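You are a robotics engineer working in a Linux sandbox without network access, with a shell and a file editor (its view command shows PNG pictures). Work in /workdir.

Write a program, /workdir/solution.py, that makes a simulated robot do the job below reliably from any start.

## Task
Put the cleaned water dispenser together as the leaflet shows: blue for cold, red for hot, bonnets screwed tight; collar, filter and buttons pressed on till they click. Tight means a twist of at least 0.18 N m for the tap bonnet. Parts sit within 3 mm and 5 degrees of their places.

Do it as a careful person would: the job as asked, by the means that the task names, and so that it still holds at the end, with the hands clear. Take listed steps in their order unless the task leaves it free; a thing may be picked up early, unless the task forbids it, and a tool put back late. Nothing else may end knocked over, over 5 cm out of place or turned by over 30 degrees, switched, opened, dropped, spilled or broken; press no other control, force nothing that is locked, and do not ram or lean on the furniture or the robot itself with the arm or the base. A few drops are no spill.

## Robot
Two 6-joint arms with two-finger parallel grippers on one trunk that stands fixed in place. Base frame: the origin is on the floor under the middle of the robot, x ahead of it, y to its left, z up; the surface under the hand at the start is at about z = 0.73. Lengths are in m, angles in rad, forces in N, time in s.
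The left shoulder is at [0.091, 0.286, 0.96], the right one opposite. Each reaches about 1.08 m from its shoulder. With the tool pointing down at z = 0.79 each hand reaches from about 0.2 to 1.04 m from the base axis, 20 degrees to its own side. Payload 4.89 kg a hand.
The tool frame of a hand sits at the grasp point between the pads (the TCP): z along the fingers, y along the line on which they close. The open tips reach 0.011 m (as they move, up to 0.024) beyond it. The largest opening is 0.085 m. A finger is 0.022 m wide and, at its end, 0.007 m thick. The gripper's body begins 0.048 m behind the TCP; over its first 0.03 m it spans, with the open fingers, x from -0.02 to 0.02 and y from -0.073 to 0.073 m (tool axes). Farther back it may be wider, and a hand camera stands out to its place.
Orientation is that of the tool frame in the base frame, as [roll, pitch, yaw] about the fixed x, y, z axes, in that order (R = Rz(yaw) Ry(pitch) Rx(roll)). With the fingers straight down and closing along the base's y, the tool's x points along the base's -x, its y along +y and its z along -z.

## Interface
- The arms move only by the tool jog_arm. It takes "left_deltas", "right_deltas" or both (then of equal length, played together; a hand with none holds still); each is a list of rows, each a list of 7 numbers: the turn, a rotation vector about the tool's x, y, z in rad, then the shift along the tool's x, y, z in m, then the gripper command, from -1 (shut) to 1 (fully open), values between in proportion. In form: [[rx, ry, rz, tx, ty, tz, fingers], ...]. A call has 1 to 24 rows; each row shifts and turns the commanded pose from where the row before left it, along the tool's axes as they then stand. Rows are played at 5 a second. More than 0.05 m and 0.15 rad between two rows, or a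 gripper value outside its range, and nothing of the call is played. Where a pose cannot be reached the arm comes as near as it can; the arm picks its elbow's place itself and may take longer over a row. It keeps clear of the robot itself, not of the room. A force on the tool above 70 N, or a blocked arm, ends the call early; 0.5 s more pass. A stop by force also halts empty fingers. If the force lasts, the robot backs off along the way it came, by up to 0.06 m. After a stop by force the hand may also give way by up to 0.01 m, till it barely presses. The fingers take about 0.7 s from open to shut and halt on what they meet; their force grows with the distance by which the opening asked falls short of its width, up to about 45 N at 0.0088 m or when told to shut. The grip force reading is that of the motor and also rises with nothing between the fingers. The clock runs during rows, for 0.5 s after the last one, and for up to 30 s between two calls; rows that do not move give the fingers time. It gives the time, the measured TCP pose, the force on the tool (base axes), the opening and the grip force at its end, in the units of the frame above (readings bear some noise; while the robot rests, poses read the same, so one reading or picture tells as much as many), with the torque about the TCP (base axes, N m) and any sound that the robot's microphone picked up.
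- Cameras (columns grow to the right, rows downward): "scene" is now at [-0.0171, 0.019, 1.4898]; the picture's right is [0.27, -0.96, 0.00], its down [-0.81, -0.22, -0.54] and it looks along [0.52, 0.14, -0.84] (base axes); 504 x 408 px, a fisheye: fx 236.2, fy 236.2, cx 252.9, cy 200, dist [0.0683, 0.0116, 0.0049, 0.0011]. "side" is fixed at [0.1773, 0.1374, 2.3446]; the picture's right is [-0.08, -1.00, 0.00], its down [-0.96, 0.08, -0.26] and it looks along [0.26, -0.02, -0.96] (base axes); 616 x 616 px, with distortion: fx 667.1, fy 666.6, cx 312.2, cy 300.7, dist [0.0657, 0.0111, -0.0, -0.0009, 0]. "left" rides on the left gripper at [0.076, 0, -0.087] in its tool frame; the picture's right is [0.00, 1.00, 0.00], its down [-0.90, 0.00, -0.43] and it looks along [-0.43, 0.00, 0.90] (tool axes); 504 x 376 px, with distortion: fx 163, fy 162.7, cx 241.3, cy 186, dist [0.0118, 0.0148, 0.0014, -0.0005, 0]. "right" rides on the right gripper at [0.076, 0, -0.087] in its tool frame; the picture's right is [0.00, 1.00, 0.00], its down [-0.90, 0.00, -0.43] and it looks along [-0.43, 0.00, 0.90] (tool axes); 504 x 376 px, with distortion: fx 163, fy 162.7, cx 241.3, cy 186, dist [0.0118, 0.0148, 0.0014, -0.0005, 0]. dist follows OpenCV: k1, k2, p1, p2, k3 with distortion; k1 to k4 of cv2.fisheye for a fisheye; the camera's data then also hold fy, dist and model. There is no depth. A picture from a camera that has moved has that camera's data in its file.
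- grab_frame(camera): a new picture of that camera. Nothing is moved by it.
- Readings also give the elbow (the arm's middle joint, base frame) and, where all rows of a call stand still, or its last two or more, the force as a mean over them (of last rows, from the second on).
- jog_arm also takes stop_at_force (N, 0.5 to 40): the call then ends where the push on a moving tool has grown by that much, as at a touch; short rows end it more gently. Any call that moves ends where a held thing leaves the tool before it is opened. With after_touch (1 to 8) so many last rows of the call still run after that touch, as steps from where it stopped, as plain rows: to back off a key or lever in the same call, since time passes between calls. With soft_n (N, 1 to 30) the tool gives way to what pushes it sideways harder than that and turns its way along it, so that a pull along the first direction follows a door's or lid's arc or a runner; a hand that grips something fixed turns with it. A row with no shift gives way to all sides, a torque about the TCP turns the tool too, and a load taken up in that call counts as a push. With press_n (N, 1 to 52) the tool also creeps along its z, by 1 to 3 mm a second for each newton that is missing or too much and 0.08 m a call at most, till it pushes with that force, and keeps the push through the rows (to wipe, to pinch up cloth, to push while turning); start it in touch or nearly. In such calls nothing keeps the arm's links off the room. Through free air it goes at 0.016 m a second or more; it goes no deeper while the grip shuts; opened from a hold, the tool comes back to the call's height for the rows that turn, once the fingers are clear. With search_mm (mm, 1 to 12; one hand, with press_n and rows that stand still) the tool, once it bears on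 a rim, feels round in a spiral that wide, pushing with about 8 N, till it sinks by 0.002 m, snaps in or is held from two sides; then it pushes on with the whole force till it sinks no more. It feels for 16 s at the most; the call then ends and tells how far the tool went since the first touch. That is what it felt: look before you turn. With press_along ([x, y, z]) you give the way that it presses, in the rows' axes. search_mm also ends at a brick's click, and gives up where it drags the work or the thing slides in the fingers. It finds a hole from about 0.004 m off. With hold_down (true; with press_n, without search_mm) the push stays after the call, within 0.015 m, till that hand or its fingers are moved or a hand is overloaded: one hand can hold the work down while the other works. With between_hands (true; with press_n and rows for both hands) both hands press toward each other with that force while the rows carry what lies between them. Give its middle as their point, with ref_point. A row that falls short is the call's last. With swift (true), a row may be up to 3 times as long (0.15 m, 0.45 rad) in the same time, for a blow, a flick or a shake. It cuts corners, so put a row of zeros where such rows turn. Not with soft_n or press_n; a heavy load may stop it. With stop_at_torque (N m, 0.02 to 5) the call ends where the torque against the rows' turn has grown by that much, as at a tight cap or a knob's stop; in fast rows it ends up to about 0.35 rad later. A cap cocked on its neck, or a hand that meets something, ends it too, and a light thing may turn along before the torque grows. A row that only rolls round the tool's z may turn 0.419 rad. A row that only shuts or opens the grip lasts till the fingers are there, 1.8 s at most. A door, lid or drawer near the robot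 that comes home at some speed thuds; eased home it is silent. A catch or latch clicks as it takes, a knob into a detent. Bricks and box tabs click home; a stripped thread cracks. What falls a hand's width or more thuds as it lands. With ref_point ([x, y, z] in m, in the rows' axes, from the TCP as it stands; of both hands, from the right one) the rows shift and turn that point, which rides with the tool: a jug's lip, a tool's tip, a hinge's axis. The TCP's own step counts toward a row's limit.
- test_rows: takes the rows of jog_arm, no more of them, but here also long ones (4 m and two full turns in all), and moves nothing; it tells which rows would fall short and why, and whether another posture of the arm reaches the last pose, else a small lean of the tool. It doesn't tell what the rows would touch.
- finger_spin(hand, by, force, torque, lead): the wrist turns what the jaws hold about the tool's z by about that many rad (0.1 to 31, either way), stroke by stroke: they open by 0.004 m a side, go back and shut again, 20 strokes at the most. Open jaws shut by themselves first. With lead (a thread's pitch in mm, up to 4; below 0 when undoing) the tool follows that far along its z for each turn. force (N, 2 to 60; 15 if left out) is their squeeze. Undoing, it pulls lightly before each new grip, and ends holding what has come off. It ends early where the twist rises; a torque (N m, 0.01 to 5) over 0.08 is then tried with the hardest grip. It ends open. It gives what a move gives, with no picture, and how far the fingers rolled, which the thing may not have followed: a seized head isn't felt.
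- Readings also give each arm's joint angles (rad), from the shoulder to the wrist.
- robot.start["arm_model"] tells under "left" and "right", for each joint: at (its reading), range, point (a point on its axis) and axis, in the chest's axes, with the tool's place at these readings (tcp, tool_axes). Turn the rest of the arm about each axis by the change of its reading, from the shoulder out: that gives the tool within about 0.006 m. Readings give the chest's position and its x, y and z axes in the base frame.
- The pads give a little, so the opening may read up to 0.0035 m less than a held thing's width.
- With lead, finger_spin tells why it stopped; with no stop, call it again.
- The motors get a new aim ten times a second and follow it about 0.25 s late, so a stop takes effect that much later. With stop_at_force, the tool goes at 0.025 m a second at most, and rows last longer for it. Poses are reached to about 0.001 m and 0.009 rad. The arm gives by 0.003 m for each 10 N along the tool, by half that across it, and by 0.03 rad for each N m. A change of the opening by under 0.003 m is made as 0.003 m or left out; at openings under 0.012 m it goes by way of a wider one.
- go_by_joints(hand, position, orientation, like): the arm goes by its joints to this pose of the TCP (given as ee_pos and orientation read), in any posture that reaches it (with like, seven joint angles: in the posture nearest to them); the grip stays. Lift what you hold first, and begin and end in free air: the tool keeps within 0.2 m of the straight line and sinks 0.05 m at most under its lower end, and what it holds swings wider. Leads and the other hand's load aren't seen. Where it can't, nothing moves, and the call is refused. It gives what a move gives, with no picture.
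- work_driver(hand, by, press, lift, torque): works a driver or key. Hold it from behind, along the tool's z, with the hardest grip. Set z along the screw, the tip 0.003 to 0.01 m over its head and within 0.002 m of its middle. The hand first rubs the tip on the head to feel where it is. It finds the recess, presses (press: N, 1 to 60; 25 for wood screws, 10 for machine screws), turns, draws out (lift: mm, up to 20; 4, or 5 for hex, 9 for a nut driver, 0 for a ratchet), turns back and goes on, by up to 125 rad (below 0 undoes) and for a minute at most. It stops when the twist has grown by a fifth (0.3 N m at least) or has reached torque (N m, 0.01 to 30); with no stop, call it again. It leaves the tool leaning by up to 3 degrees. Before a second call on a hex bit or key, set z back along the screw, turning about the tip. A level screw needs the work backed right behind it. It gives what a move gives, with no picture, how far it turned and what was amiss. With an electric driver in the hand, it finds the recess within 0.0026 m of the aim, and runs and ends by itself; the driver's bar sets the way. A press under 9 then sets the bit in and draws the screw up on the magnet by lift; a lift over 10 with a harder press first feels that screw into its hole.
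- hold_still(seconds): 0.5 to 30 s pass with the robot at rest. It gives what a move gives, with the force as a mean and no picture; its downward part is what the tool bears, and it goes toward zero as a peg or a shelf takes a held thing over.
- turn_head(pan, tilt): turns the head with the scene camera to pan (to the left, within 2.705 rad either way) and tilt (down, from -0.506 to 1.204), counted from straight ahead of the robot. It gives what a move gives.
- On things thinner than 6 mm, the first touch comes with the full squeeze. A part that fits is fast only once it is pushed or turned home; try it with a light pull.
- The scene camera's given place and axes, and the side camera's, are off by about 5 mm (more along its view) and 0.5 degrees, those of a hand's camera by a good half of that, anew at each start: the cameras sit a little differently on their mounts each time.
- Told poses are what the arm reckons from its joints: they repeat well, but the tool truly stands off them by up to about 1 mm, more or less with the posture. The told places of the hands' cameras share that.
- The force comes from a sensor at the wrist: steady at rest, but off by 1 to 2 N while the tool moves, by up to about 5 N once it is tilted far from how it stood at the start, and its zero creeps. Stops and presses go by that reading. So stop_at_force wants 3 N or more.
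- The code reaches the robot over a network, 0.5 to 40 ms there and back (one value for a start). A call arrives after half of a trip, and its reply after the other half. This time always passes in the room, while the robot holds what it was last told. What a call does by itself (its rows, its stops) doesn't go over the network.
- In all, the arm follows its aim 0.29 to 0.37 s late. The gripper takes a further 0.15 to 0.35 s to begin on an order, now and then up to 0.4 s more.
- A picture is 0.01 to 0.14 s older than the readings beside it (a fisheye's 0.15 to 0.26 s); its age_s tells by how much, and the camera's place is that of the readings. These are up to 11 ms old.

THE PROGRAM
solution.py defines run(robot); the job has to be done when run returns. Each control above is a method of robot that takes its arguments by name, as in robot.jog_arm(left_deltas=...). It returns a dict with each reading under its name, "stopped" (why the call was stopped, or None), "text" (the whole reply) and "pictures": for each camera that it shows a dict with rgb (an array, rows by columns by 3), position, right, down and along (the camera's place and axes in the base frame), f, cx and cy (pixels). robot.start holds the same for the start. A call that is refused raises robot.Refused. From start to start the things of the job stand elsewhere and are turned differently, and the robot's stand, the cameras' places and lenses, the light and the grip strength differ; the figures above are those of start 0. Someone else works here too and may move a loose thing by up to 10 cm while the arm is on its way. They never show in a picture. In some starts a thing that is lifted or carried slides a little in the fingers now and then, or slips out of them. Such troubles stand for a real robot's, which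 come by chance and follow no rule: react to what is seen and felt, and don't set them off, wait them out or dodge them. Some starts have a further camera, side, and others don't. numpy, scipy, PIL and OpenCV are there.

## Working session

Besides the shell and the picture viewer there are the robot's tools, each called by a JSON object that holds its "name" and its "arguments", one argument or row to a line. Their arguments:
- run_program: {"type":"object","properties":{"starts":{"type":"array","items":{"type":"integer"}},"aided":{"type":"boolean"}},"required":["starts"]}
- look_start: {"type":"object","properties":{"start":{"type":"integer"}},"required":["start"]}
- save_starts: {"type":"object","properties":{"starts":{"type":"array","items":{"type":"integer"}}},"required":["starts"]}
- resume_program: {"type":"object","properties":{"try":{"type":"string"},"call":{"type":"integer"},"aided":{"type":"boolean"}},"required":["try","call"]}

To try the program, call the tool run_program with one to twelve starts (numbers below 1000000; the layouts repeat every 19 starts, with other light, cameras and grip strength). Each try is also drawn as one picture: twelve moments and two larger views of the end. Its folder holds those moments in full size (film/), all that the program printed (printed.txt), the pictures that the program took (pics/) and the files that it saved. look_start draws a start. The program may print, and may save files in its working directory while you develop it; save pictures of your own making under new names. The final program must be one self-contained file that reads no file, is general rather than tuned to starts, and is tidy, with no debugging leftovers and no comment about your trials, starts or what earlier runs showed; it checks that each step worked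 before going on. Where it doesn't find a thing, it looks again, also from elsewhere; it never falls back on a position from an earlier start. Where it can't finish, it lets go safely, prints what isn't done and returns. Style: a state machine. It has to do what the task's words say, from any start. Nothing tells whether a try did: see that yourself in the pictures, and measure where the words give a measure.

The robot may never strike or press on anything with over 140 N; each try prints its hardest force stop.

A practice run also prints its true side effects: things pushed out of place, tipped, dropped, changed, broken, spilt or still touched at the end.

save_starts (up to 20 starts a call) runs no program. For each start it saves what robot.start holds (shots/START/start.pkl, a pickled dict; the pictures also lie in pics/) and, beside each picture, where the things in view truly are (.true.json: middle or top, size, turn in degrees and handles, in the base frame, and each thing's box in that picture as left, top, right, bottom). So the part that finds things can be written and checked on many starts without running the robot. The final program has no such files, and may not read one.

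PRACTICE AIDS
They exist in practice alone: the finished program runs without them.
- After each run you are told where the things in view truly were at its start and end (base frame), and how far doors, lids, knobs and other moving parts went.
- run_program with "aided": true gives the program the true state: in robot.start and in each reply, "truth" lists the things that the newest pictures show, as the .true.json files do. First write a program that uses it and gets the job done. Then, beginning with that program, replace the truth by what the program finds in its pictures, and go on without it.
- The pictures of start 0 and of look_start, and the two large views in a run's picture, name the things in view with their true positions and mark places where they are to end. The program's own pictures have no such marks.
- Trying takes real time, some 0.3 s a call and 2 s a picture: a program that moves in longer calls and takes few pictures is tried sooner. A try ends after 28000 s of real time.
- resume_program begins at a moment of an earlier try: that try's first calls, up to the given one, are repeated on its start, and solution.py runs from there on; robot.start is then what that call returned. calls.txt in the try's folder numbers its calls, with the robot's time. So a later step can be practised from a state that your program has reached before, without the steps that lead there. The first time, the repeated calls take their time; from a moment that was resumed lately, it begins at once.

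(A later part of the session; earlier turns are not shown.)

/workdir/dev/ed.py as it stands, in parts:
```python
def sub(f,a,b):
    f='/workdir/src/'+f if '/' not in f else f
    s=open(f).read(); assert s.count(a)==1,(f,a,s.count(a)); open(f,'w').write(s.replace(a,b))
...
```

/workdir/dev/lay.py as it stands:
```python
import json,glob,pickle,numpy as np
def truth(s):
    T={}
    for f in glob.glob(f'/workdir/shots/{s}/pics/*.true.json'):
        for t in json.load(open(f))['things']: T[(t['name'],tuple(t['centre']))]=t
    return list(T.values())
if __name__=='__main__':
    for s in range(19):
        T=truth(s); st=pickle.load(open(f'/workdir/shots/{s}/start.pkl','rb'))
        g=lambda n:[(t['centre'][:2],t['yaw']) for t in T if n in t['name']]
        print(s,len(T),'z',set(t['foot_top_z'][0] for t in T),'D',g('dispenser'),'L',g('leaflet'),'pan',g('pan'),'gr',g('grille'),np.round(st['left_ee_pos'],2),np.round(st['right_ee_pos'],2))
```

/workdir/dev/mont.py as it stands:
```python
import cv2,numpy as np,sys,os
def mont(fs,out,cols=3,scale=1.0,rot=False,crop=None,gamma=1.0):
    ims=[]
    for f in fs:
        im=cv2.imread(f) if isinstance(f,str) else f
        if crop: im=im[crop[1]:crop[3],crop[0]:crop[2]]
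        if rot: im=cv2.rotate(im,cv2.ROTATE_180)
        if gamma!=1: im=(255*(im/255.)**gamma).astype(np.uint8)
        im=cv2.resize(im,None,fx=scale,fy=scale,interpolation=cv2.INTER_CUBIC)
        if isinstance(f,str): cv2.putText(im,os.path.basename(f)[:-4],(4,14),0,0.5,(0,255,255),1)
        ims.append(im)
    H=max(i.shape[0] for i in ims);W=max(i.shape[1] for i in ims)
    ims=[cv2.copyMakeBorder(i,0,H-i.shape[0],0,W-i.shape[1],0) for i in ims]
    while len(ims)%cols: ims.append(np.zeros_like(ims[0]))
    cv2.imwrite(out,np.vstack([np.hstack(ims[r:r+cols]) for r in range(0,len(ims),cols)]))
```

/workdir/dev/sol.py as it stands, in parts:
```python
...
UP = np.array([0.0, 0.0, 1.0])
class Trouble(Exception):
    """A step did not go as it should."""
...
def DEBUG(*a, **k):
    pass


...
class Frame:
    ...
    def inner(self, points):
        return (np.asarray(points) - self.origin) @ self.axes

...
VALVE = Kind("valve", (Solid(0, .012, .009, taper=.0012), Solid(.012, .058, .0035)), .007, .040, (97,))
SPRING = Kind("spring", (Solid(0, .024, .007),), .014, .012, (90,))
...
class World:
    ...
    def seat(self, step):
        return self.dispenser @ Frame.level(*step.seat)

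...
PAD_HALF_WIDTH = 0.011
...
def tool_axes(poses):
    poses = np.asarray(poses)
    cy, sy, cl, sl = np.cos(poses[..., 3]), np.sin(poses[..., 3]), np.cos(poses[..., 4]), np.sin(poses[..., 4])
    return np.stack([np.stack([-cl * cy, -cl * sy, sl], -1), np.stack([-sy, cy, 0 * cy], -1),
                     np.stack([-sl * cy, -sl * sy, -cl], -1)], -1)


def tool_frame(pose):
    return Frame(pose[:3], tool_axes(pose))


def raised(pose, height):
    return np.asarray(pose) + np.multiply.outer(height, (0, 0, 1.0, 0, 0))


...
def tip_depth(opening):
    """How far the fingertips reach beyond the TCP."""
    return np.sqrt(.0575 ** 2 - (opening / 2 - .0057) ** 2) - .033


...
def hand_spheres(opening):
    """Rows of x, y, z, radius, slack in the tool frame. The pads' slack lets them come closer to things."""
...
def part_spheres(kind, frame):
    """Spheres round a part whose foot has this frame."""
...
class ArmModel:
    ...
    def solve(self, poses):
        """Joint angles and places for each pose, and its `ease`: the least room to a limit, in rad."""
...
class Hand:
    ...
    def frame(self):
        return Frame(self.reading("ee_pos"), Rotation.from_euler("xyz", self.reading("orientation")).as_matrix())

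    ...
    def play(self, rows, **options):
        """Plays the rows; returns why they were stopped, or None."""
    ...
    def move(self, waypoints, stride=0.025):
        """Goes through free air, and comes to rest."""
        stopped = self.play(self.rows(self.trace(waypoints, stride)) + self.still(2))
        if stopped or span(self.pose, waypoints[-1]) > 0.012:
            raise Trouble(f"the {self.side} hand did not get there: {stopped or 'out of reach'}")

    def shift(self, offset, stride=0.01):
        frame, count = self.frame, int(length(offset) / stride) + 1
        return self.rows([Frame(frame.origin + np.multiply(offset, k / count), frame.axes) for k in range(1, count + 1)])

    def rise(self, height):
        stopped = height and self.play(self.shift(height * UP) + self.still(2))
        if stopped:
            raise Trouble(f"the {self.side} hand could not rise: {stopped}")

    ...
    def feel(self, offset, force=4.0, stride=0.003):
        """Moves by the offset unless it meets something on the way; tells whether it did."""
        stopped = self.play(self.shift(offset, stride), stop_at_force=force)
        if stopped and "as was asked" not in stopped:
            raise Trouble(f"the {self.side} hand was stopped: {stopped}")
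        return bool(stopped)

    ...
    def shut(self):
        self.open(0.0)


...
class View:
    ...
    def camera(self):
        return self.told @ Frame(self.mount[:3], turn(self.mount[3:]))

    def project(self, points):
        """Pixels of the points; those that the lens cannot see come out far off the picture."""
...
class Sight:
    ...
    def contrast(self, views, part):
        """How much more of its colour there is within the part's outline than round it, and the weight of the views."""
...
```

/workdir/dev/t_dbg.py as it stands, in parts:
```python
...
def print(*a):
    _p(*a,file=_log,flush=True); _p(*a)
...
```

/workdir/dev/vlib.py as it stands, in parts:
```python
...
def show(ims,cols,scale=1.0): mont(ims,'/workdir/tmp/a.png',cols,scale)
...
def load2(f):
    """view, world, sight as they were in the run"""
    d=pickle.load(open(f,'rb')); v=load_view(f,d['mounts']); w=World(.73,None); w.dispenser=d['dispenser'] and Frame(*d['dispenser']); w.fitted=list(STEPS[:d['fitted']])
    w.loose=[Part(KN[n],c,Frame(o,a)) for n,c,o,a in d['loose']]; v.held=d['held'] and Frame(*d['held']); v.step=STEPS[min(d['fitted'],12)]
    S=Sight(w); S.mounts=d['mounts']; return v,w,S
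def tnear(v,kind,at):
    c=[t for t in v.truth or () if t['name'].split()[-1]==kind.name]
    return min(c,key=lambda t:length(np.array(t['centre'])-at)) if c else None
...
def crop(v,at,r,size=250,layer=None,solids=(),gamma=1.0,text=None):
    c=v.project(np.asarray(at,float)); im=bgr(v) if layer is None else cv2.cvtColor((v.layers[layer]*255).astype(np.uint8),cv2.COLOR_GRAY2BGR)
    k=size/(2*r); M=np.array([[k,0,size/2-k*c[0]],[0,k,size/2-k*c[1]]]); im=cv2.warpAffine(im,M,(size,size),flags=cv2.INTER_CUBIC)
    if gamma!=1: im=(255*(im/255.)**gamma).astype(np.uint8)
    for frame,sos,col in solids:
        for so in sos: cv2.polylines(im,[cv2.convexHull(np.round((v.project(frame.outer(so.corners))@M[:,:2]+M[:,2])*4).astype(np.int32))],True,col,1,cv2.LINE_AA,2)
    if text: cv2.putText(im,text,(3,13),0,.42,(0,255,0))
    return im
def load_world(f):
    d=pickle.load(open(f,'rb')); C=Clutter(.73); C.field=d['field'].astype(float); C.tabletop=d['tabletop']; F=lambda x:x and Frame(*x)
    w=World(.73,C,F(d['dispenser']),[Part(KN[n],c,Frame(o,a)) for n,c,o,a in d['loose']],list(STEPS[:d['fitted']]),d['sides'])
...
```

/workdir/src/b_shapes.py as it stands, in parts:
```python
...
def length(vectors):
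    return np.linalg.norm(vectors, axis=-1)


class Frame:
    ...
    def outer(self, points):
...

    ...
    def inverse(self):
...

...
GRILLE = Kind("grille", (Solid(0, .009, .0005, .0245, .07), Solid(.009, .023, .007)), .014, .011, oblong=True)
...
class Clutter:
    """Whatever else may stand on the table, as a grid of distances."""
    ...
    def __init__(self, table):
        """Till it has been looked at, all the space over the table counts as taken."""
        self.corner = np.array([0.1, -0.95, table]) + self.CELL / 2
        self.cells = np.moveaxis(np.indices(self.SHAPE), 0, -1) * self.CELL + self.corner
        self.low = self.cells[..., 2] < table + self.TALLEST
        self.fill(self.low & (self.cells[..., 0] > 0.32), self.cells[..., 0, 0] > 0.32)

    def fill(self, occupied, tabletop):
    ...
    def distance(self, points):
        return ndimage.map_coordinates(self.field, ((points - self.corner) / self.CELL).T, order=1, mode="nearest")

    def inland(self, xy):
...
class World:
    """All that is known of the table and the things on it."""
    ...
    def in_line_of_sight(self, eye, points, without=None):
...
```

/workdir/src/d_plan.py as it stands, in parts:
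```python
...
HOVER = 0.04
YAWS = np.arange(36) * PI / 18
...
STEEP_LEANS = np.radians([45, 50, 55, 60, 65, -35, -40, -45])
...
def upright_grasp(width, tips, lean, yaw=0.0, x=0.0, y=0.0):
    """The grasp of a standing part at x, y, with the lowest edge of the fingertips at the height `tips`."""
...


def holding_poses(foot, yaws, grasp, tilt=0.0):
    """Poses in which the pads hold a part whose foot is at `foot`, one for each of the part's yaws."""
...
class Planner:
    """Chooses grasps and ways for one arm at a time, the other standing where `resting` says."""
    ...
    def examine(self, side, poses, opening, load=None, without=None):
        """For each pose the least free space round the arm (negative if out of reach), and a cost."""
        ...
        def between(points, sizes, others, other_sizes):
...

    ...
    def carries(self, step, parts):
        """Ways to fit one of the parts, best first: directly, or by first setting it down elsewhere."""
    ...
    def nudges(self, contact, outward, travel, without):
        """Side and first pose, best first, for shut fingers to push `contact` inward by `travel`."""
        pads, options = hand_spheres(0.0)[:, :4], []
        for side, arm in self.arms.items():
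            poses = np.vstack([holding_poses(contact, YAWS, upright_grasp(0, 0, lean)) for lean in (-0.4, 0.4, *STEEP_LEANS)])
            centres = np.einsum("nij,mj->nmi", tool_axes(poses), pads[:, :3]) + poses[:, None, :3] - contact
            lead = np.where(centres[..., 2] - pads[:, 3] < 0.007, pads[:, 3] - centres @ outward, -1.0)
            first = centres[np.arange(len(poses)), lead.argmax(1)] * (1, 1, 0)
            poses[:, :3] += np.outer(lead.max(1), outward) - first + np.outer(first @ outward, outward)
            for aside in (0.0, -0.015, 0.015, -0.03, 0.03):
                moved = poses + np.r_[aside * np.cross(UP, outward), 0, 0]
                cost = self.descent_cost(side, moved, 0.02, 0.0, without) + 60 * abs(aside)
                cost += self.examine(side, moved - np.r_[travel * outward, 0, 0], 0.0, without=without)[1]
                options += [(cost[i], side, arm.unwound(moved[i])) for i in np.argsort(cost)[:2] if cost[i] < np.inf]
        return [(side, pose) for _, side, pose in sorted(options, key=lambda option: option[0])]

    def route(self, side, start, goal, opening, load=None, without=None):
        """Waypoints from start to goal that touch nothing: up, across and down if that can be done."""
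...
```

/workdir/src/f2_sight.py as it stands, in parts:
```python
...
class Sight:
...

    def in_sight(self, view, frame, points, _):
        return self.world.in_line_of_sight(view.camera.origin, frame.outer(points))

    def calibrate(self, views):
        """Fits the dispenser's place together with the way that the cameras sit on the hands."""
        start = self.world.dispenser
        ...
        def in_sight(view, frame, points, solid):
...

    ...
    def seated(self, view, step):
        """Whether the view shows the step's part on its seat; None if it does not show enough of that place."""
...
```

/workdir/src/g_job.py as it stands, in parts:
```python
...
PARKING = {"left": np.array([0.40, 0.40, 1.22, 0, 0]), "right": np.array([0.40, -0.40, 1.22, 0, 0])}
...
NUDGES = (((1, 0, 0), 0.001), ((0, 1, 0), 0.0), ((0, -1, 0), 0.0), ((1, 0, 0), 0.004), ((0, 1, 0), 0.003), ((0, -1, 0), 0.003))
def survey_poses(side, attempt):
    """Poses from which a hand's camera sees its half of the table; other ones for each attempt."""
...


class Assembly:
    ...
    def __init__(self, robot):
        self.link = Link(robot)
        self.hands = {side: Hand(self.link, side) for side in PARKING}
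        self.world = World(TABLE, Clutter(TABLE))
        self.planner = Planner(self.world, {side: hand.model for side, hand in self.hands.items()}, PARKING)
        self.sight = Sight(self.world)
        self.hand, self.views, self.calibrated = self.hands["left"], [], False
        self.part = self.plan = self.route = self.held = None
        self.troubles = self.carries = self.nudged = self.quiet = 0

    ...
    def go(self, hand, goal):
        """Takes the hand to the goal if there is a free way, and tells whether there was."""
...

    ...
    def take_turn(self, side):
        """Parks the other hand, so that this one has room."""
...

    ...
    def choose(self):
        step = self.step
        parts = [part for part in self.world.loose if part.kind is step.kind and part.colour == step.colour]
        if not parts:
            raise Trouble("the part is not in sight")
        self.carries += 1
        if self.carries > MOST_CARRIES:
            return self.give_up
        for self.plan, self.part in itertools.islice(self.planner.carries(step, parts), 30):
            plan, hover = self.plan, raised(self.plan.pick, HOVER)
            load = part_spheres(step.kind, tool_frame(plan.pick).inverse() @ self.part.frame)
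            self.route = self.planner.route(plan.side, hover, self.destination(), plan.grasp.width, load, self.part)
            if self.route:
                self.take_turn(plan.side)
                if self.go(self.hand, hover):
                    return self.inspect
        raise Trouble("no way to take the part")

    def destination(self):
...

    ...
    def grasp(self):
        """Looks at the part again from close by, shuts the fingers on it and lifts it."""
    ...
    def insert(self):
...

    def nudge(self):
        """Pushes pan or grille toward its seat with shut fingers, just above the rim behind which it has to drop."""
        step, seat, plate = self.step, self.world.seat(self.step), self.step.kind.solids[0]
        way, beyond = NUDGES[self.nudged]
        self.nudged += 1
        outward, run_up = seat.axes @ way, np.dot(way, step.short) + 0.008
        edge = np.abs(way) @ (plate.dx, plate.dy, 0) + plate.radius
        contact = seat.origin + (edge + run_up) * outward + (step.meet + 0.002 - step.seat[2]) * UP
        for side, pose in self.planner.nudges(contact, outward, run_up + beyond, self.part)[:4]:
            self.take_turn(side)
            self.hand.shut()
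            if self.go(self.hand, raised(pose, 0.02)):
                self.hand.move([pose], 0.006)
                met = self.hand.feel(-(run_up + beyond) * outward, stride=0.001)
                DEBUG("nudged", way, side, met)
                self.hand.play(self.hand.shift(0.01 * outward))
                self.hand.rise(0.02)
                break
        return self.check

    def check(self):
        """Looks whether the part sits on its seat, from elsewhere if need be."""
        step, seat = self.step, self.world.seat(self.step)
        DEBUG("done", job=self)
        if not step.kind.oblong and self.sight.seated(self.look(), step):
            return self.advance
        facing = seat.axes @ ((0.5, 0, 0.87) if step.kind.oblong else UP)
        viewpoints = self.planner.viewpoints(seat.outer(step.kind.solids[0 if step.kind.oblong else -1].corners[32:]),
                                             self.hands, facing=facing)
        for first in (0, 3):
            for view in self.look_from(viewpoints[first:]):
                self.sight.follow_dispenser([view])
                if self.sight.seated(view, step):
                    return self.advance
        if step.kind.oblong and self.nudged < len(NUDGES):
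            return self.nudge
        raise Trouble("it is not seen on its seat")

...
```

```bash
cd /workdir; ls dev runs; cat dev/mk.sh dev/build.py dev/t_dbg.py dev/t_inj.py dev/vlib.py dev/ed.py dev/lg.sh; nproc; free -g
```

```text
dev:
ba0.py
build.py
ds.py
ed.py
lay.py
lg.sh
m1.py
m10.py
m11.py
m12.py
m13.py
m14.py
m15.py
m16.py
m17.py
m18.py
m19.py
m2.py
m20.py
m21.py
m3.py
m4.py
m5.py
m6.py
m7.py
m8.py
m9.py
mk.sh
mont.py
offline.py
pm.py
sol.py
t_collect.py
t_dbg.py
t_inj.py
t_lib.py
t_pan.py
t_rec.py
t_resume.py
t_truth.py
vis0.py
vlib.py
x_lib.py

runs:
002_start1
003_start0
004_start0
006_start0
007_start0
008_start0
009_start0
010_start0
011_start0
012_start0
013_start0
014_start0
014_start13
015_start0
016_start0
017_start0
018_start0
019_start1
019_start13
019_start2
019_start3
019_start6
019_start7
020_start10
020_start11
020_start2
020_start3
020_start4
020_start5
020_start8
020_start9
021_start0
021_start3
022_start0
022_start3
022_start4
#!/bin/bash
# mk.sh [FLIP list] [DROP list]
cd /workdir
if [ -n "$1" ]; then sed "s/@FLIP@/$1/; s/@DROP@/$2/" dev/t_inj.py > tmp/inj.py; python dev/build.py dev/t_dbg.py tmp/inj.py; else python dev/build.py dev/t_dbg.py; fi
python -m pyflakes solution.py 2>/dev/null | head; python -c "import ast;ast.parse(open('solution.py').read())"
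import glob,sys
parts=sorted(glob.glob('/workdir/src/*.py'))
src=''.join(open(f).read() for f in parts)
extra=''.join(open(f).read() for f in sys.argv[1:])
open('/workdir/solution.py','w').write(src+('\n\n'+extra if extra else ''))
open('/workdir/dev/sol.py','w').write(src)
import pickle, time as _time
np.set_printoptions(precision=1,suppress=True,linewidth=170)
_p=print; _log=open('log.txt','w'); G=dict(truth=None,n=0,state='',job=None,t0=_time.process_time())
def print(*a):
    _p(*a,file=_log,flush=True); _p(*a)
def log(*a): _p(*a,file=_log,flush=True)
def _picture(self):
    r=self.link.robot.grab_frame(camera=self.side); p=r['pictures'][self.side]; G['truth']=r.get('truth'); G['n']+=1; job=G['job']
    if G['state']!='debug' or G.get('save'):
        pickle.dump({'pic':p,'truth':G['truth'],'mounts':job.sight.mounts,'dispenser':job.world.dispenser and (job.world.dispenser.origin,job.world.dispenser.axes),
                 'held':job.held and (job.held.origin,job.held.axes),'fitted':len(job.world.fitted),'loose':[(q.kind.name,q.colour,q.frame.origin,q.frame.axes) for q in job.world.loose],
                 'read':{k:v for k,v in self.link.reply.items() if k not in('pictures','truth','arm_model')}},open(f"{G['n']:03d}_{G.get('save') or G['state']}_{job.step.kind.name}.pkl",'wb'))
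    return p
Hand.picture=_picture
def _near(kind,at):
    c=[t for t in G['truth'] or () if t['name'].split()[-1]==kind.name]
    return min(c,key=lambda t:length(np.array(t['centre'])-at)) if c else None
def _dtruth():
    for t in G['truth'] or ():
        if 'dispenser' in t['name']:
            a=np.radians(t['yaw'])-PI/2; c=t['centre']; return Frame.level(c[0]-.045*np.cos(a),c[1]-.045*np.sin(a),0.73,a)
def _peek(job,save=None):
    st=G['state']; G['state']='debug'; G['save']=save; job.hand.picture(); G['state']=st; G['save']=None
def _dump(job,tag):
    w=job.world; F=lambda f:f and (f.origin,f.axes)
    pickle.dump(dict(field=w.clutter.field.astype(np.float16),tabletop=w.clutter.tabletop,sides=w.sides,dispenser=F(w.dispenser),fitted=len(w.fitted),loose=[(q.kind.name,q.colour,*F(q.frame)) for q in w.loose],
       poses={s:h.pose for s,h in job.hands.items()},held=F(job.held),start={k:job.link.robot.start[k] for k in('arm_model','chest position')}),open(f"world_{G['n']:03d}_{tag}.pk",'wb'))
def DEBUG(tag,*a,job=None,part=None):
    job=G['job']=job or G['job']; aided='truth' in job.link.robot.start
    if tag=='state':
        last,G['state']=G['state'],a[0]; t=round(job.link.reply['time'])
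        if last=='search':
            _dump(job,'search'); D=_dtruth()
            log('SEARCHED t',t,'views',len(job.views),'parts',len(job.world.loose),'D err',D and D.inner(job.world.dispenser.origin)*1e3,[f'{q.kind.name[:3]}{round(np.degrees(q.frame.tilt)) or ""} {q.score:.2f}' for q in job.world.loose],{s:m*1e3 for s,m in job.sight.mounts.items()})
        if a[0]=='inspect': pl=job.plan; log(job.step.label,'t',t,'cpu',round(_time.process_time()-G['t0']),pl.side,'cost',round(pl.cost,1),'lean',round(np.degrees(pl.pick[4])),round(np.degrees(pl.place[4])),'SPOT' if pl.spot else '')
        if a[0]=='recover': _dump(job,'recover'); log('   at t',t,'D',job.world.dispenser and job.world.dispenser.inner(job.hand.pose[:3])*1e3,'w',job.hand.width,job.link.sounds[-1:])
    elif tag=='follow':
        t=_near(part.kind,part.middle)
        log('   follow',*a[1:],'err',t and (part.middle-t['centre'])@job.hand.frame.axes*1e3,t and t['tilt'] or '')
    elif tag in('held','aligned'):
        if aided:
            _peek(job,tag); c=job.carried; t=_near(c.kind,c.middle); D=_dtruth()
            if t: log('  ',tag,'true-believed (tool)',(t['centre']-c.middle)@job.hand.frame.axes*1e3,'tilt',t['tilt'],'true off seat (D)',(D.inner(t['centre'])-job.step.seat-job.step.short)[:2]*1e3 if D and tag=='aligned' else '')
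    elif tag=='done':
        if aided:
            _peek(job,tag); k=job.step.kind; at=job.world.seat(job.step).origin+k.height/2*UP; t=_near(k,at); D=_dtruth()
            log('   DONE',t and D and (D.inner(t['centre'])-job.step.seat-k.height/2*UP)*1e3,'tilt',t and t['tilt'],job.link.sounds[job.quiet:])
    elif tag=='no route':
        _dump(job,'noroute'); log('   no route',a[0],a[1]*1e3,a[2]*1e3)
    else: log('  ',tag,*a)
_call=Link.call; _T0=_time.time()
class Watchdog(BaseException): pass
def _guarded(self,control,**k):
    G['calls']=G.get('calls',0)+1
    if G['calls']>1800 or G.get('n',0)>500: raise Watchdog('too long')
    return _call(self,control,**k)
Link.call=_guarded
_run=run
def run(robot):
    try: _run(robot)
    except Watchdog: print('WATCHDOG')

# ---- practice only: provoke falls to exercise the recovery
_rng=np.random.default_rng(int(_time.time()*1000)%2**31); INJ=dict(done=set(),blind=False)
FLIP=@FLIP@; DROP=@DROP@
_choose=Assembly.choose
def choose(self):
    lab=self.step.label
    if lab in FLIP and lab not in INJ['done']:
        INJ['done'].add(lab); INJ['blind']=True; log('INJ flip',lab)
        for p in self.world.loose:
            if p.kind is self.step.kind and p.colour==self.step.colour: p.swap_ends()
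    if INJ['blind'] and self.part and self.part.kind is self.step.kind and self.plan.spot and self.plan.spot.tilt<.1 and self.part.frame.tilt<.1:
        INJ['blind']=False; log('INJ flipped')
        for p in self.world.loose:
            if p.kind is self.step.kind and p.frame.tilt>3: p.swap_ends(); p.frame.origin[0]+=0
    return _choose(self)
Assembly.choose=choose
_ff=Sight.find_foot
def find_foot(self,view,part):
    if not INJ['blind']: _ff(self,view,part)
Sight.find_foot=find_foot
_carry=Assembly.carry
def carry(self):
    lab=self.step.label
    if lab in DROP and lab not in INJ['done']:
        INJ['done'].add(lab); h=self.hand; p=h.pose; p[4]+=_rng.choice([-1,1])*_rng.uniform(.1,.6)*(abs(p[4])<.5); p[2]+=_rng.uniform(0,.04)
        self.go(h,p); log('INJ drop',lab,'from',round(self.carried.frame.origin[2]-.73,3)); w=h.width; h.open(min(w+.012,.085)); h.play(h.still(5)); h.shut(); raise Slip('dropped on purpose')
    return _carry(self)
Assembly.carry=carry
from sol import *
import pickle,glob,os,time,sys
from mont import mont
from lay import truth
np.set_printoptions(precision=2,suppress=True,linewidth=170)
def load_view(f,mounts):
    d=pickle.load(open(f,'rb')); p=d['pic']; r=d['read']
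    side=min(('left','right'),key=lambda h:length(np.array(r[h+'_ee_pos'])-p['position']))
    tool=Frame(r[side+'_ee_pos'],Rotation.from_euler('xyz',r[side+'_orientation']).as_matrix())
    v=View(p,tool,r[side+'_gripper_width'],mounts[side]); v.side=side; v.truth=d.get('truth'); v.name=os.path.basename(f)[:-4]; v.tool=tool; v.read=r
    return v
def load_run(d,pat='*'):
    mounts={h:np.zeros(6) for h in ('left','right')}
    return [load_view(f,mounts) for f in sorted(glob.glob(f'/workdir/runs/{d}/{pat}.pkl'))],mounts
def bgr(v): return v.rgb[...,::-1].astype(np.uint8).copy()
def outline(im,mask,col):
    c,_=cv2.findContours((mask>0.5).astype(np.uint8),cv2.RETR_LIST,cv2.CHAIN_APPROX_NONE); cv2.drawContours(im,c,-1,col,1); return im
def show(ims,cols,scale=1.0): mont(ims,'/workdir/tmp/a.png',cols,scale)
KN={k.name:k for k in (BAFFLE,COLLAR,FILTER,VALVE,SPRING,BONNET,BUTTON,PAN,GRILLE)}
def load2(f):
    """view, world, sight as they were in the run"""
    d=pickle.load(open(f,'rb')); v=load_view(f,d['mounts']); w=World(.73,None); w.dispenser=d['dispenser'] and Frame(*d['dispenser']); w.fitted=list(STEPS[:d['fitted']])
    w.loose=[Part(KN[n],c,Frame(o,a)) for n,c,o,a in d['loose']]; v.held=d['held'] and Frame(*d['held']); v.step=STEPS[min(d['fitted'],12)]
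    S=Sight(w); S.mounts=d['mounts']; return v,w,S
def tnear(v,kind,at):
    c=[t for t in v.truth or () if t['name'].split()[-1]==kind.name]
    return min(c,key=lambda t:length(np.array(t['centre'])-at)) if c else None
def target(v,w):
    return min([p for p in w.loose if p.kind is v.step.kind and p.colour==v.step.colour],key=lambda p:length(p.middle-v.tool.origin))
def crop(v,at,r,size=250,layer=None,solids=(),gamma=1.0,text=None):
    c=v.project(np.asarray(at,float)); im=bgr(v) if layer is None else cv2.cvtColor((v.layers[layer]*255).astype(np.uint8),cv2.COLOR_GRAY2BGR)
    k=size/(2*r); M=np.array([[k,0,size/2-k*c[0]],[0,k,size/2-k*c[1]]]); im=cv2.warpAffine(im,M,(size,size),flags=cv2.INTER_CUBIC)
    if gamma!=1: im=(255*(im/255.)**gamma).astype(np.uint8)
    for frame,sos,col in solids:
        for so in sos: cv2.polylines(im,[cv2.convexHull(np.round((v.project(frame.outer(so.corners))@M[:,:2]+M[:,2])*4).astype(np.int32))],True,col,1,cv2.LINE_AA,2)
    if text: cv2.putText(im,text,(3,13),0,.42,(0,255,0))
    return im
def load_world(f):
    d=pickle.load(open(f,'rb')); C=Clutter(.73); C.field=d['field'].astype(float); C.tabletop=d['tabletop']; F=lambda x:x and Frame(*x)
    w=World(.73,C,F(d['dispenser']),[Part(KN[n],c,Frame(o,a)) for n,c,o,a in d['loose']],list(STEPS[:d['fitted']]),d['sides'])
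    P=Planner(w,{s:ArmModel(d['start']['arm_model'][s],d['start']['chest position']) for s in PARKING},PARKING); return w,P,d
def sub(f,a,b):
    f='/workdir/src/'+f if '/' not in f else f
    s=open(f).read(); assert s.count(a)==1,(f,a,s.count(a)); open(f,'w').write(s.replace(a,b))
def between(f,a,b,new):
    f='/workdir/src/'+f if '/' not in f else f
    s=open(f).read(); assert s.count(a)==1,(f,a,s.count(a)); i=s.index(a); j=s.index(b,i+1) if b else len(s); open(f,'w').write(s[:i]+new+s[j:])
#!/bin/bash
# condensed log
grep -v -E '^   (dispenser|held|follow .* 0\.[6-9][0-9]* err \[ *-?[01]\.[0-9]* +-?[01]\.[0-9]* |socket [0-9.]* -?0\.0|seated [0-9]+ (1\.0|0\.[5-9]))' /workdir/runs/$1/log.txt | sed 's/true-believed (tool)//; s/true off seat (D)/off/; s/heard: //g' | cut -c1-${2:-170}
2
               total        used        free      shared  buff/cache   available
Mem:               3           0           3           0           0           3
Swap:              0           0           0
```

```bash
cd /workdir; ls runs/022_start0 | tail -20; ls runs/019_start*/*grille* | head -40; cat dev/m16.py | head -60; cat dev/m18.py
```

```text
107_aligned_grille.pkl
108_done_grille.pkl
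109_check_grille.pkl
110_check_grille.pkl
111_done_grille.pkl
112_check_grille.pkl
113_check_grille.pkl
114_done_grille.pkl
115_check_grille.pkl
116_check_grille.pkl
117_done_grille.pkl
118_check_grille.pkl
calls.txt
film
film.png
log.txt
pics
printed.txt
solution.py
world_018_search.pk
runs/019_start1/118_look_grille.pkl
runs/019_start1/119_look_grille.pkl
runs/019_start1/120_shut_grille.pkl
runs/019_start1/121_lifted_grille.pkl
runs/019_start1/122_carried_grille.pkl
runs/019_start1/123_aligned_grille.pkl
runs/019_start1/124_down_grille.pkl
runs/019_start1/125_left_grille.pkl
runs/019_start1/126_done_grille.pkl
runs/019_start2/115_look_grille.pkl
runs/019_start2/116_look_grille.pkl
runs/019_start2/117_shut_grille.pkl
runs/019_start2/118_lifted_grille.pkl
runs/019_start2/119_carried_grille.pkl
runs/019_start2/120_look_grille.pkl
runs/019_start2/121_look_grille.pkl
runs/019_start2/122_shut_grille.pkl
runs/019_start2/123_lifted_grille.pkl
runs/019_start2/124_carried_grille.pkl
runs/019_start2/125_aligned_grille.pkl
runs/019_start2/126_down_grille.pkl
runs/019_start2/127_left_grille.pkl
runs/019_start2/128_done_grille.pkl
runs/019_start3/118_look_grille.pkl
runs/019_start3/119_look_grille.pkl
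runs/019_start3/120_shut_grille.pkl
runs/019_start3/121_lifted_grille.pkl
runs/019_start3/122_carried_grille.pkl
runs/019_start3/123_look_grille.pkl
runs/019_start3/124_look_grille.pkl
runs/019_start3/125_shut_grille.pkl
runs/019_start3/126_lifted_grille.pkl
runs/019_start3/127_carried_grille.pkl
runs/019_start3/128_aligned_grille.pkl
runs/019_start3/129_down_grille.pkl
runs/019_start3/130_left_grille.pkl
runs/019_start3/131_done_grille.pkl
runs/019_start6/113_look_grille.pkl
runs/019_start6/114_look_grille.pkl
runs/019_start6/115_shut_grille.pkl
from m11 import *
import sol
L=looks()
for n in ('bonnet','button','filter'):
    for low in (0,1):
        out=[]
        for v,S,p in L:
            if p.kind.name==n and v.low==low:
                f=S.fit_part([v],p,(8,4,2,2)); out.append(f"{'*' if v.t['tilt']==180 else ''}{S.socket_depth(v,f,f.kind.height):.2f}")
        print(n,low,' '.join(out))
M={}
for f,m,D in pickle.load(open('../tmp/looks.pk','rb')): M[f.split('/')[-2]]=m,Frame(*D)
res=[]
sol.DEBUG=lambda tag,*a,**k: res.append(a) if tag=='seated' else None
for r in M:
    out=[]; k=0
    for f in sorted(glob.glob(f'../runs/{r}/*_done_*.pkl')):
        v=load_view(f,M[r][0]); w=World(.73,None); w.dispenser=M[r][1]; S=Sight(w); S.mounts=M[r][0]
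        while STEPS[k].kind.name not in v.name: k+=1
        w.fitted=list(STEPS[:k]); st=STEPS[k]; w.loose=[Part(st.kind,st.colour,w.seat(st))]; S.follow_dispenser([v]); res.clear()
        ok=S.seated(v,st); out.append(f"{st.kind.name[:3]}:{ok and 1}{res[0]}"); k+=1
    print(r,' '.join(out).replace('np.float64','').replace('np.int64','').replace('array',''))
from vlib import *
def why(P,side,pose,opening,part):
    w=P.world; hand=hand_spheres(round(opening,3)); j,c,r=P.spheres(side,pose[None],hand); c=c[0]; nl=len(r)-len(hand); sl=np.r_[np.full(nl,-.005),hand[:,4]]
    out={'table':c[:,2]-w.table,'clutter':w.clutter.distance(c),'disp':dispenser_distance(w.dispenser.inner(c))}
    for k,f in w.bodies(part): out[k.name+str(len(out))]=np.min([s.distance(f.inner(c)) for s in k.solids],0)
    o=sorted(((d-r+sl).min(),n,(d-r+sl).argmin()) for n,d in out.items())[:2]
    return ' '.join(f"{n} {g*1e3:.1f} {'link%d'%i if i<nl else hand[i-nl,:4]*1e3}" for g,n,i in o)+f" ease {j['ease'][0]:.2f}"
if __name__=='__main__':
    w,P,d=load_world('../runs/022_start4/world_032_recover.pk')
    for kind in (FILTER,SPRING,BUTTON):
      part=max([p for p in w.loose if p.kind is kind],key=lambda p:p.middle[0]); print(kind.name,part.middle)
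      for side in P.arms:
       for lean in (20,30,40,45,50,55,60,-30,-40,-45):
        g=upright_grasp(kind.width,kind.tips,np.radians(lean)); Y=np.arange(72)*PI/36; poses=holding_poses(part.frame.origin,Y,g)
        F=np.array([P.examine(side,raised(poses,h),taking_width(g),None,part)[0] for h in (0,.015,.03,.045,.06)]); i=F.min(0).argmax(); k=F[:,i].argmin()
        if F[k,i]>-.02: print(' ',side,lean,'yaw',i*5,F[:,i]*1e3,(F.min(0)>.003).sum(),why(P,side,raised(poses[i],k*.015),taking_width(g),part))
    w,P,d=load_world('../runs/022_start3/world_131_search.pk'); part=[p for p in w.loose if p.kind is PAN][0]; st=STEPS[11]
    print(w.dispenser.origin,w.dispenser.yaw,len(P.takes(part,part.frame,0)),len(P.free_spots(part)),[(s,round(np.degrees(g.lean))) for s in P.arms for g in fitting_grasps(PAN) if P.seat_option(s,st,part,g)[0]<1e3])
    for g in moving_grasps(PAN)[:3]:
        for p in holding_poses(part.frame.origin,part_yaws(PAN,part.frame),g): print(why(P,'left',p,taking_width(g),part),P.examine('left',p,taking_width(g),None,part)[0])
```

```bash
cd /workdir; python dev/build.py; cd dev; tail -32 ../runs/022_start0/log.txt | cut -c1-170; cat > m22.py <<'E'
from vlib import *
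ims=[]
for f in sorted(glob.glob('../runs/022_start0/*_check_grille.pkl')+glob.glob('../runs/022_start0/*_check_pan.pkl')):
    v,w,S=load2(f); st=v.step; seat=w.seat(st); so=replace(st.kind.solids[0],z0=st.kind.solids[0].z1)
    t=tnear(v,st.kind,seat.origin); e=seat.inner(v.camera.origin)
    ims.append(crop(v,seat.origin,70,330,solids=[(seat,[so],(0,255,0))],gamma=.7,text=f"{v.name[:3]} tilt{t and t['tilt']} eye {np.round(e*1e3)}"))
show(ims,4)
E
python m22.py
```

```text
   dispenser [-0.3  0.   0. ] 0.01 45 0.93
   seated [-1.2  1.6  0. ] 112 0.98
grille t 1121 cpu 47 right cost 1.8 lean 50 50 
   follow [-0.2  1.2  0. ] 0.93 err [-0.2 -0.9 -1.1] 
   follow [-0.7 -0.5  0. ] 0.87 err [ 0.3 -0.9 -0.4] 
   held true-believed (tool) [0.8 0.2 0.2] tilt 0 true off seat (D) 
   dispenser [ 0.  -0.2  0. ] -0.02 20 1.0
   aligned true-believed (tool) [0.4 0.  0.5] tilt 0 true off seat (D) [-0. -0.]
   down 0.5 [ 0.6 -0.4 -1. ]
   nudged (1, 0, 0) left False
   DONE [ 3.  -0.   4.5] tilt 11 []
   dispenser [-0.1  0.   0. ] 0.02 46 0.98
   seated [-1.6  0.3  0. ] 109 0.46
   dispenser [0.  0.1 0. ] 0.02 45 0.96
   seated [-1.2  0.5  0. ] 107 0.47
   nudged (0, 1, 0) left False
   DONE [ 3.  -0.   4.5] tilt 11 []
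   dispenser [-0.1  0.   0. ] 0.01 46 0.93
   seated [-1.5  0.5  0. ] 109 0.46
   dispenser [0.2 0.  0. ] 0.01 45 0.98
   seated [-1.2  0.5  0. ] 107 0.47
   nudged (0, -1, 0) right False
   DONE [ 3.  -0.   4.5] tilt 11 []
   dispenser [-0.2  0.   0. ] 0.01 45 0.96
   seated [-1.3  0.6  0. ] 107 0.45
   dispenser [0.1 0.  0. ] 0.01 45 0.96
   seated [-1.3  0.5  0. ] 107 0.48
   nudged (1, 0, 0) left False
   DONE [ 0.  -0.   4.5] tilt 11 []
   dispenser [0. 0. 0.] 0.02 46 0.93
   seated [1.6 0.5 0. ] 108 0.86
The dispenser is put together.
```

View /workdir/tmp/a.png

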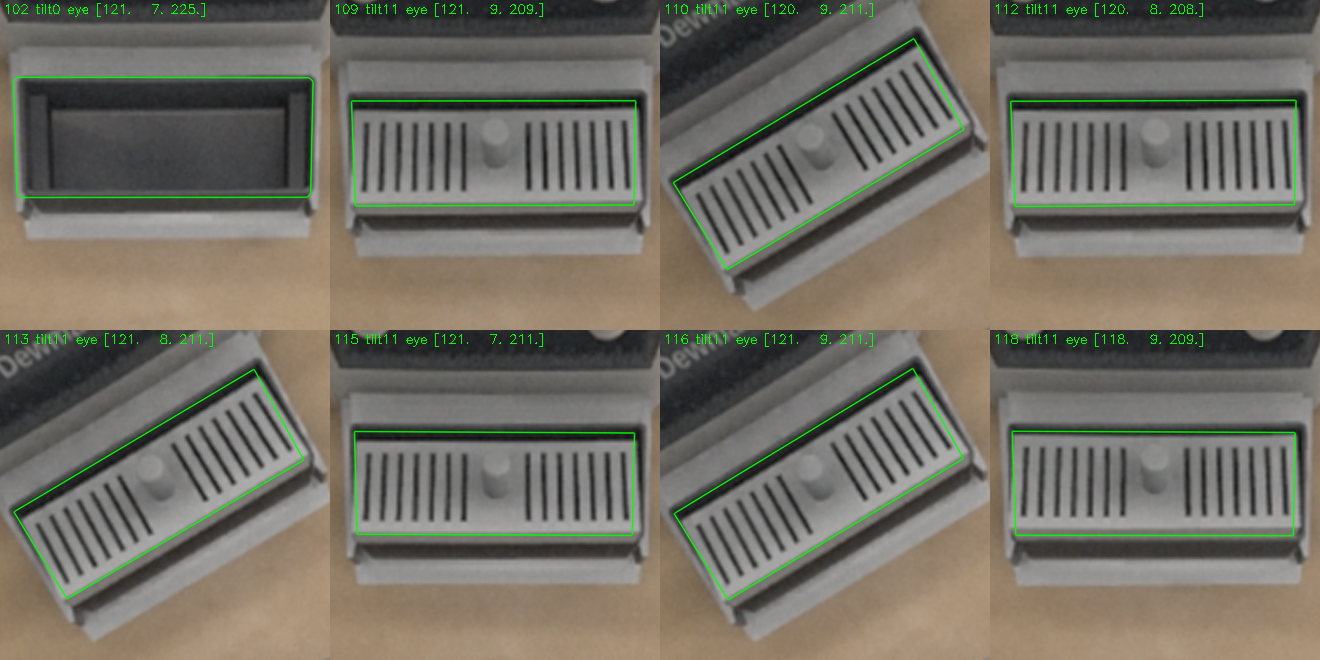

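```bash
cd /workdir; cp -r src tmp/src_v3; cd dev; cat > /tmp/e1.py <<'E'
import sys; sys.path.insert(0,'/workdir/dev')
from ed import *
between('d_plan.py','        pads, options = hand_spheres(0.0)[:, :4], []','            for aside in (0.0,','''        tips = np.mgrid[-PAD_HALF_WIDTH:PAD_HALF_WIDTH:23j, -.007:.007:2j, -.012:0:13j].reshape(3, -1).T + tip_depth(0.0) * UP
        options = []
        for side, arm in self.arms.items():
            poses = np.vstack([holding_poses(contact, YAWS, upright_grasp(0, 0, lean)) for lean in (-0.4, 0.4, *STEEP_LEANS)])
            points = np.einsum("nij,mj->nmi", tool_axes(poses), tips) + poses[:, None, :3] - contact
            foremost = np.where(points[..., 2] < 0.004, points @ outward, 1.0).argmin(1)
            poses[:, :3] -= points[np.arange(len(poses)), foremost] * (1, 1, 0)
''')
between('g_job.py','    def nudge(self):','    def check(self):','''    def push(self, way, beyond):
        """Pushes pan or grille toward its seat with shut fingers, just above the rim behind which it has to drop."""
        step, seat, plate = self.step, self.world.seat(self.step), self.step.kind.solids[0]
        outward, run_up = seat.axes @ way, np.dot(way, step.short) + 0.008
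        edge = np.abs(way) @ (plate.dx, plate.dy, 0) + plate.radius
        contact = seat.origin + (edge + run_up) * outward + (step.meet + 0.003 - step.seat[2]) * UP
        for side, pose in self.planner.nudges(contact, outward, run_up + beyond, self.part)[:4]:
            self.take_turn(side)
            self.hand.shut()
            if self.go(self.hand, raised(pose, 0.02)):
                self.hand.move([pose], 0.006)
                met = self.hand.feel(-(run_up + beyond) * outward, stride=0.001)
                DEBUG("nudged", way, beyond, side, met, np.degrees(pose[3:]))
                self.hand.play(self.hand.shift(0.01 * outward))
                self.hand.rise(0.02)
                return

    def nudge(self):
        self.nudged, self.swept = self.nudged + 1, False
        self.push(*NUDGES[self.nudged - 1])
        return self.check

    def sweep(self):
        """A grille whose front edge still rides on the pan's wall looks seated, so the fingers pass just over it."""
        self.swept = True
        self.push((1, 0, 0), 0.007)
        return self.check

''')
sub('g_job.py','''                if self.sight.seated(view, step):
                    return self.advance
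''','''                if self.sight.seated(view, step):
                    return self.sweep if step.kind is GRILLE and not self.swept else self.advance
''')
sub('g_job.py','''self.hands["left"], [], False
''','''self.hands["left"], [], False
        self.swept = False
''')
sub('f2_sight.py','''    def in_sight(self, view, frame, points, _):
        return self.world.in_line_of_sight(view.camera.origin, frame.outer(points))
''','''    def in_sight(self, view, frame, points, _):
        """Whether the camera looks down on each of the points, with nothing in between."""
        eye, points = view.camera.origin, frame.outer(points)
        return self.world.in_line_of_sight(eye, points) & (eye[2] - points[:, 2] > 0.25 * length(eye - points))
''')
sub('b_shapes.py','''        self.low = self.cells[..., 2] < table + self.TALLEST
''','''        self.low = self.cells[..., 2] < table + self.TALLEST
        self.trim = 0.0
''')
sub('b_shapes.py','''        return ndimage.map_coordinates(self.field, ((points - self.corner) / self.CELL).T, order=1, mode="nearest")
''','''        """The grid errs on the safe side by about a cell; `trim` gives up some of that."""
        cells = (points - self.corner) / self.CELL
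        return ndimage.map_coordinates(self.field, cells.T, order=1, mode="nearest") + self.trim
''')
between('g_job.py','        for self.plan, self.part in itertools.islice(self.planner.carries(step, parts), 30):','        raise Trouble("no way to take the part")','''        for self.world.clutter.trim in (0.0, 0.005, 0.01, 0.015):
            for self.plan, self.part in itertools.islice(self.planner.carries(step, parts), 20):
                plan, hover = self.plan, raised(self.plan.pick, HOVER)
                load = part_spheres(step.kind, tool_frame(plan.pick).inverse() @ self.part.frame)
                self.route = self.planner.route(plan.side, hover, self.destination(), plan.grasp.width, load, self.part)
                if self.route:
                    self.take_turn(plan.side)
                    if self.go(self.hand, hover):
                        return self.inspect
''')
E
python /tmp/e1.py; cd ..; python dev/build.py; cd dev; cat > m23.py <<'E'
from vlib import *
from m18 import why
w,P,d=load_world('../runs/022_start4/world_032_recover.pk')
C=Clutter(.73); w0=World(.73,C); P0=Planner(w0,P.arms,PARKING)
for a in range(3):
  for s in ('left','right'):
    print(a,s,[ (round(float(P0.examine(s,p,.085)[0][0])*1e3), round(float(P0.arms[s].solve(p[None])['ease'][0]),2)) for p in survey_poses(s,a)])
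print(sorted(glob.glob('../runs/022_start4/world*')))
E
python m23.py; ../dev/lg.sh 022_start4 200 | head -40
```

```text
0 left [(55, 0.11), (24, 0.7), (16, 0.26), (55, 0.29), (55, 0.7), (52, 0.67)]
0 right [(55, 0.11), (24, 0.7), (16, 0.25), (55, 0.29), (55, 0.7), (52, 0.67)]
1 left [(-1000, -0.01), (55, 0.7), (55, 0.33), (55, 0.56), (55, 0.7), (32, 0.43)]
1 right [(-1000, -0.01), (55, 0.7), (55, 0.33), (55, 0.56), (55, 0.7), (33, 0.43)]
2 left [(55, 0.02), (3, 0.7), (-9, 0.21), (55, 0.41), (55, 0.7), (44, 0.65)]
2 right [(55, 0.02), (3, 0.7), (-9, 0.21), (55, 0.4), (55, 0.7), (44, 0.65)]
['../runs/022_start4/world_018_search.pk', '../runs/022_start4/world_032_noroute.pk', '../runs/022_start4/world_032_recover.pk', '../runs/022_start4/world_037_noroute.pk', '../runs/022_start4/world_042_recover.pk', '../runs/022_start4/world_042_search.pk', '../runs/022_start4/world_044_noroute.pk', '../runs/022_start4/world_053_recover.pk', '../runs/022_start4/world_053_search.pk', '../runs/022_start4/world_065_noroute.pk', '../runs/022_start4/world_065_recover.pk', '../runs/022_start4/world_065_search.pk', '../runs/022_start4/world_070_noroute.pk', '../runs/022_start4/world_075_recover.pk', '../runs/022_start4/world_075_search.pk', '../runs/022_start4/world_083_noroute.pk', '../runs/022_start4/world_086_recover.pk', '../runs/022_start4/world_086_search.pk', '../runs/022_start4/world_098_noroute.pk', '../runs/022_start4/world_098_recover.pk', '../runs/022_start4/world_098_search.pk', '../runs/022_start4/world_103_noroute.pk', '../runs/022_start4/world_108_recover.pk', '../runs/022_start4/world_108_search.pk', '../runs/022_start4/world_110_noroute.pk', '../runs/022_start4/world_119_search.pk']
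SEARCHED t 112 views 18 parts 13 D err [-0.9 -0.9  0. ] ['pan 0.89', 'gri 0.88', 'baf 0.86', 'bon 0.81', 'but 0.81', 'col 0.81', 'fil 0.81', 'bon 0.79', 'but 0.73', 'val 0.73', 'spr 0.66', 'val 0.54',
baffle t 143 cpu 22 right cost 1.2 lean 10 10 
   aligned  [ 0.2  0.5 -0.7] tilt 0 off [ 1. -2.]
   down 38.8 [-1.   0.7 -0.5]
   searched -0.1 [ 5.5 -5.   9.6]
   DONE [-1.  0.  0.] tilt 0 []
collar t 216 cpu 23 left cost 1.0 lean 20 20 
   aligned  [-1.1 -0.7 -0.1] tilt 0 off [-2. -1.]
   down 4.7 [ 2.1  0.  -1.5]
   searched 1.0 [-1.1  0.9  2.6]
   snap at 15
   DONE [ 0.  0. -0.] tilt 0 ['snap']
filter: no way to take the part
   at t 283 D [ -0.5   1.8 292.6] w 0.0 ['snap']
   no route left [ 399.8  399.2 1220.3    0.6   -4. ] [ 320.  340. 1120.    0. -150.]
   no route right [ 400.  -400.2 1218.8    0.6    0. ] [ 320. -340. 1120.    0. -150.]
SEARCHED t 347 views 10 parts 10 D err None ['gri 0.89', 'pan 0.87', 'fil 0.83', 'bon 0.81', 'but 0.79', 'bon 0.77', 'but 0.73', 'val 0.63', 'spr 0.55', 'spr 0.43'] {'left': array([-0.1, -0.9,  6.4, -
filter: no way to take the part
   at t 347 D [-465.  -267.   390.3] w 0.0224 ['snap']
   no route right [ 579.5 -430.6 1119.5    1.6   -2. ] [ 830. -430. 1120. 2600.    0.]
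SEARCHED t 417 views 11 parts 10 D err None ['gri 0.88', 'pan 0.86', 'fil 0.81', 'bon 0.81', 'but 0.80', 'bon 0.75', 'but 0.71', 'val 0.55', 'spr 0.49', 'spr 0.41'] {'left': array([-0.1, -0.9,  6.4, -
filter: no way to take the part
   at t 417 D [-443.7   20.4  390.5] w 0.0 ['snap']
SEARCHED t 489 views 12 parts 11 D err None ['pan 0.88', 'gri 0.86', 'bon 0.82', 'fil 0.79', 'but 0.79', 'bon 0.76', 'but 0.74', 'val 0.61', 'spr 0.49', 'val 0.43', 'spr 0.39'] {'left': array([-0.1, -
filter: no way to take the part
   at t 489 D [-425.  -228.   390.2] w 0.0224 ['snap']
   no route right [ 399.2 -399.6 1220.5   -1.6    0. ] [ 320. -340. 1120.    0. -150.]
   no route left [ 399.8  399.2 1220.5   -1.6    0. ] [ 320.  340. 1120.    0. -150.]
SEARCHED t 552 views 10 parts 10 D err None ['gri 0.88', 'pan 0.87', 'fil 0.83', 'bon 0.81', 'but 0.77', 'bon 0.77', 'but 0.71', 'val 0.63', 'spr 0.53', 'spr 0.35'] {'left': array([-0.1, -0.9,  6.4, -
filter: no way to take the part
   at t 552 D [-463.8   71.5  389.6] w 0.0 ['snap']
   no route right [ 580.3 -430.3 1120.3   -3.6   -4. ] [ 830. -430. 1120. 2600.    0.]
SEARCHED t 622 views 11 parts 10 D err None ['gri 0.90', 'pan 0.85', 'fil 0.83', 'bon 0.81', 'but 0.79', 'bon 0.74', 'but 0.73', 'val 0.56', 'spr 0.56', 'spr 0.34'] {'left': array([-0.1, -0.9,  6.4, -
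filter: no way to take the part
   at t 622 D [-444.3 -218.6  390.8] w 0.0224 ['snap']
SEARCHED t 693 views 12 parts 11 D err None ['pan 0.88', 'gri 0.84', 'bon 0.82', 'fil 0.81', 'but 0.80', 'bon 0.74', 'but 0.72', 'val 0.61', 'spr 0.54', 'val 0.43', 'spr 0.42'] {'left': array([-0.1, -
filter: no way to take the part
   at t 693 D [-423.9   32.6  390.3] w 0.0 ['snap']
   no route left [ 399.5  399.8 1220.5    5.6    0. ] [ 320.  340. 1120.    0. -150.]
   no route right [ 400.1 -399.6 1219.9    5.6   -4. ] [ 320. -340. 1120.    0. -150.]
```

```bash
cd /workdir/dev; cat > m24.py <<'E'
from vlib import *
w0,P,d=load_world('../runs/022_start4/world_018_search.pk')
print([(p.kind.name,p.colour,np.round(w0.dispenser.inner(p.middle)[:2],2)) for p in w0.loose if p.kind in(VALVE,SPRING)], w0.dispenser.origin)
w1,P,d=load_world('../runs/022_start4/world_042_search.pk')
miss=[p for p in w0.loose[:] if p.kind is VALVE and min(length(q.middle-p.middle) for q in w1.loose)>.02][0]; print(miss.middle,miss.colour)
fs=[f for f in sorted(glob.glob('../runs/022_start4/*.pkl')) if 32<int(os.path.basename(f)[:3])<=53]
ims=[]
for f in fs:
    v,w,S=load2(f); px=v.project(miss.middle)
    if 0<px[0]<504 and 0<px[1]<376:
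        sc=S.contrast([v],miss)
        ims.append(crop(v,miss.middle,30,180,solids=[],text=f"{v.name[:3]} {sc[0]:.2f} w{sc[1]:.2f}"))
show(ims,7)
E
python m24.py
```

```text
[('valve', 'red', array([ 0.13, -0.26])), ('spring', 'grey', array([ 0.21, -0.14])), ('valve', 'blue', array([0.1 , 0.34])), ('spring', 'grey', array([-0.15, -0.1 ]))] [0.78 0.1  0.73]
[0.89 0.44 0.76] blue
```

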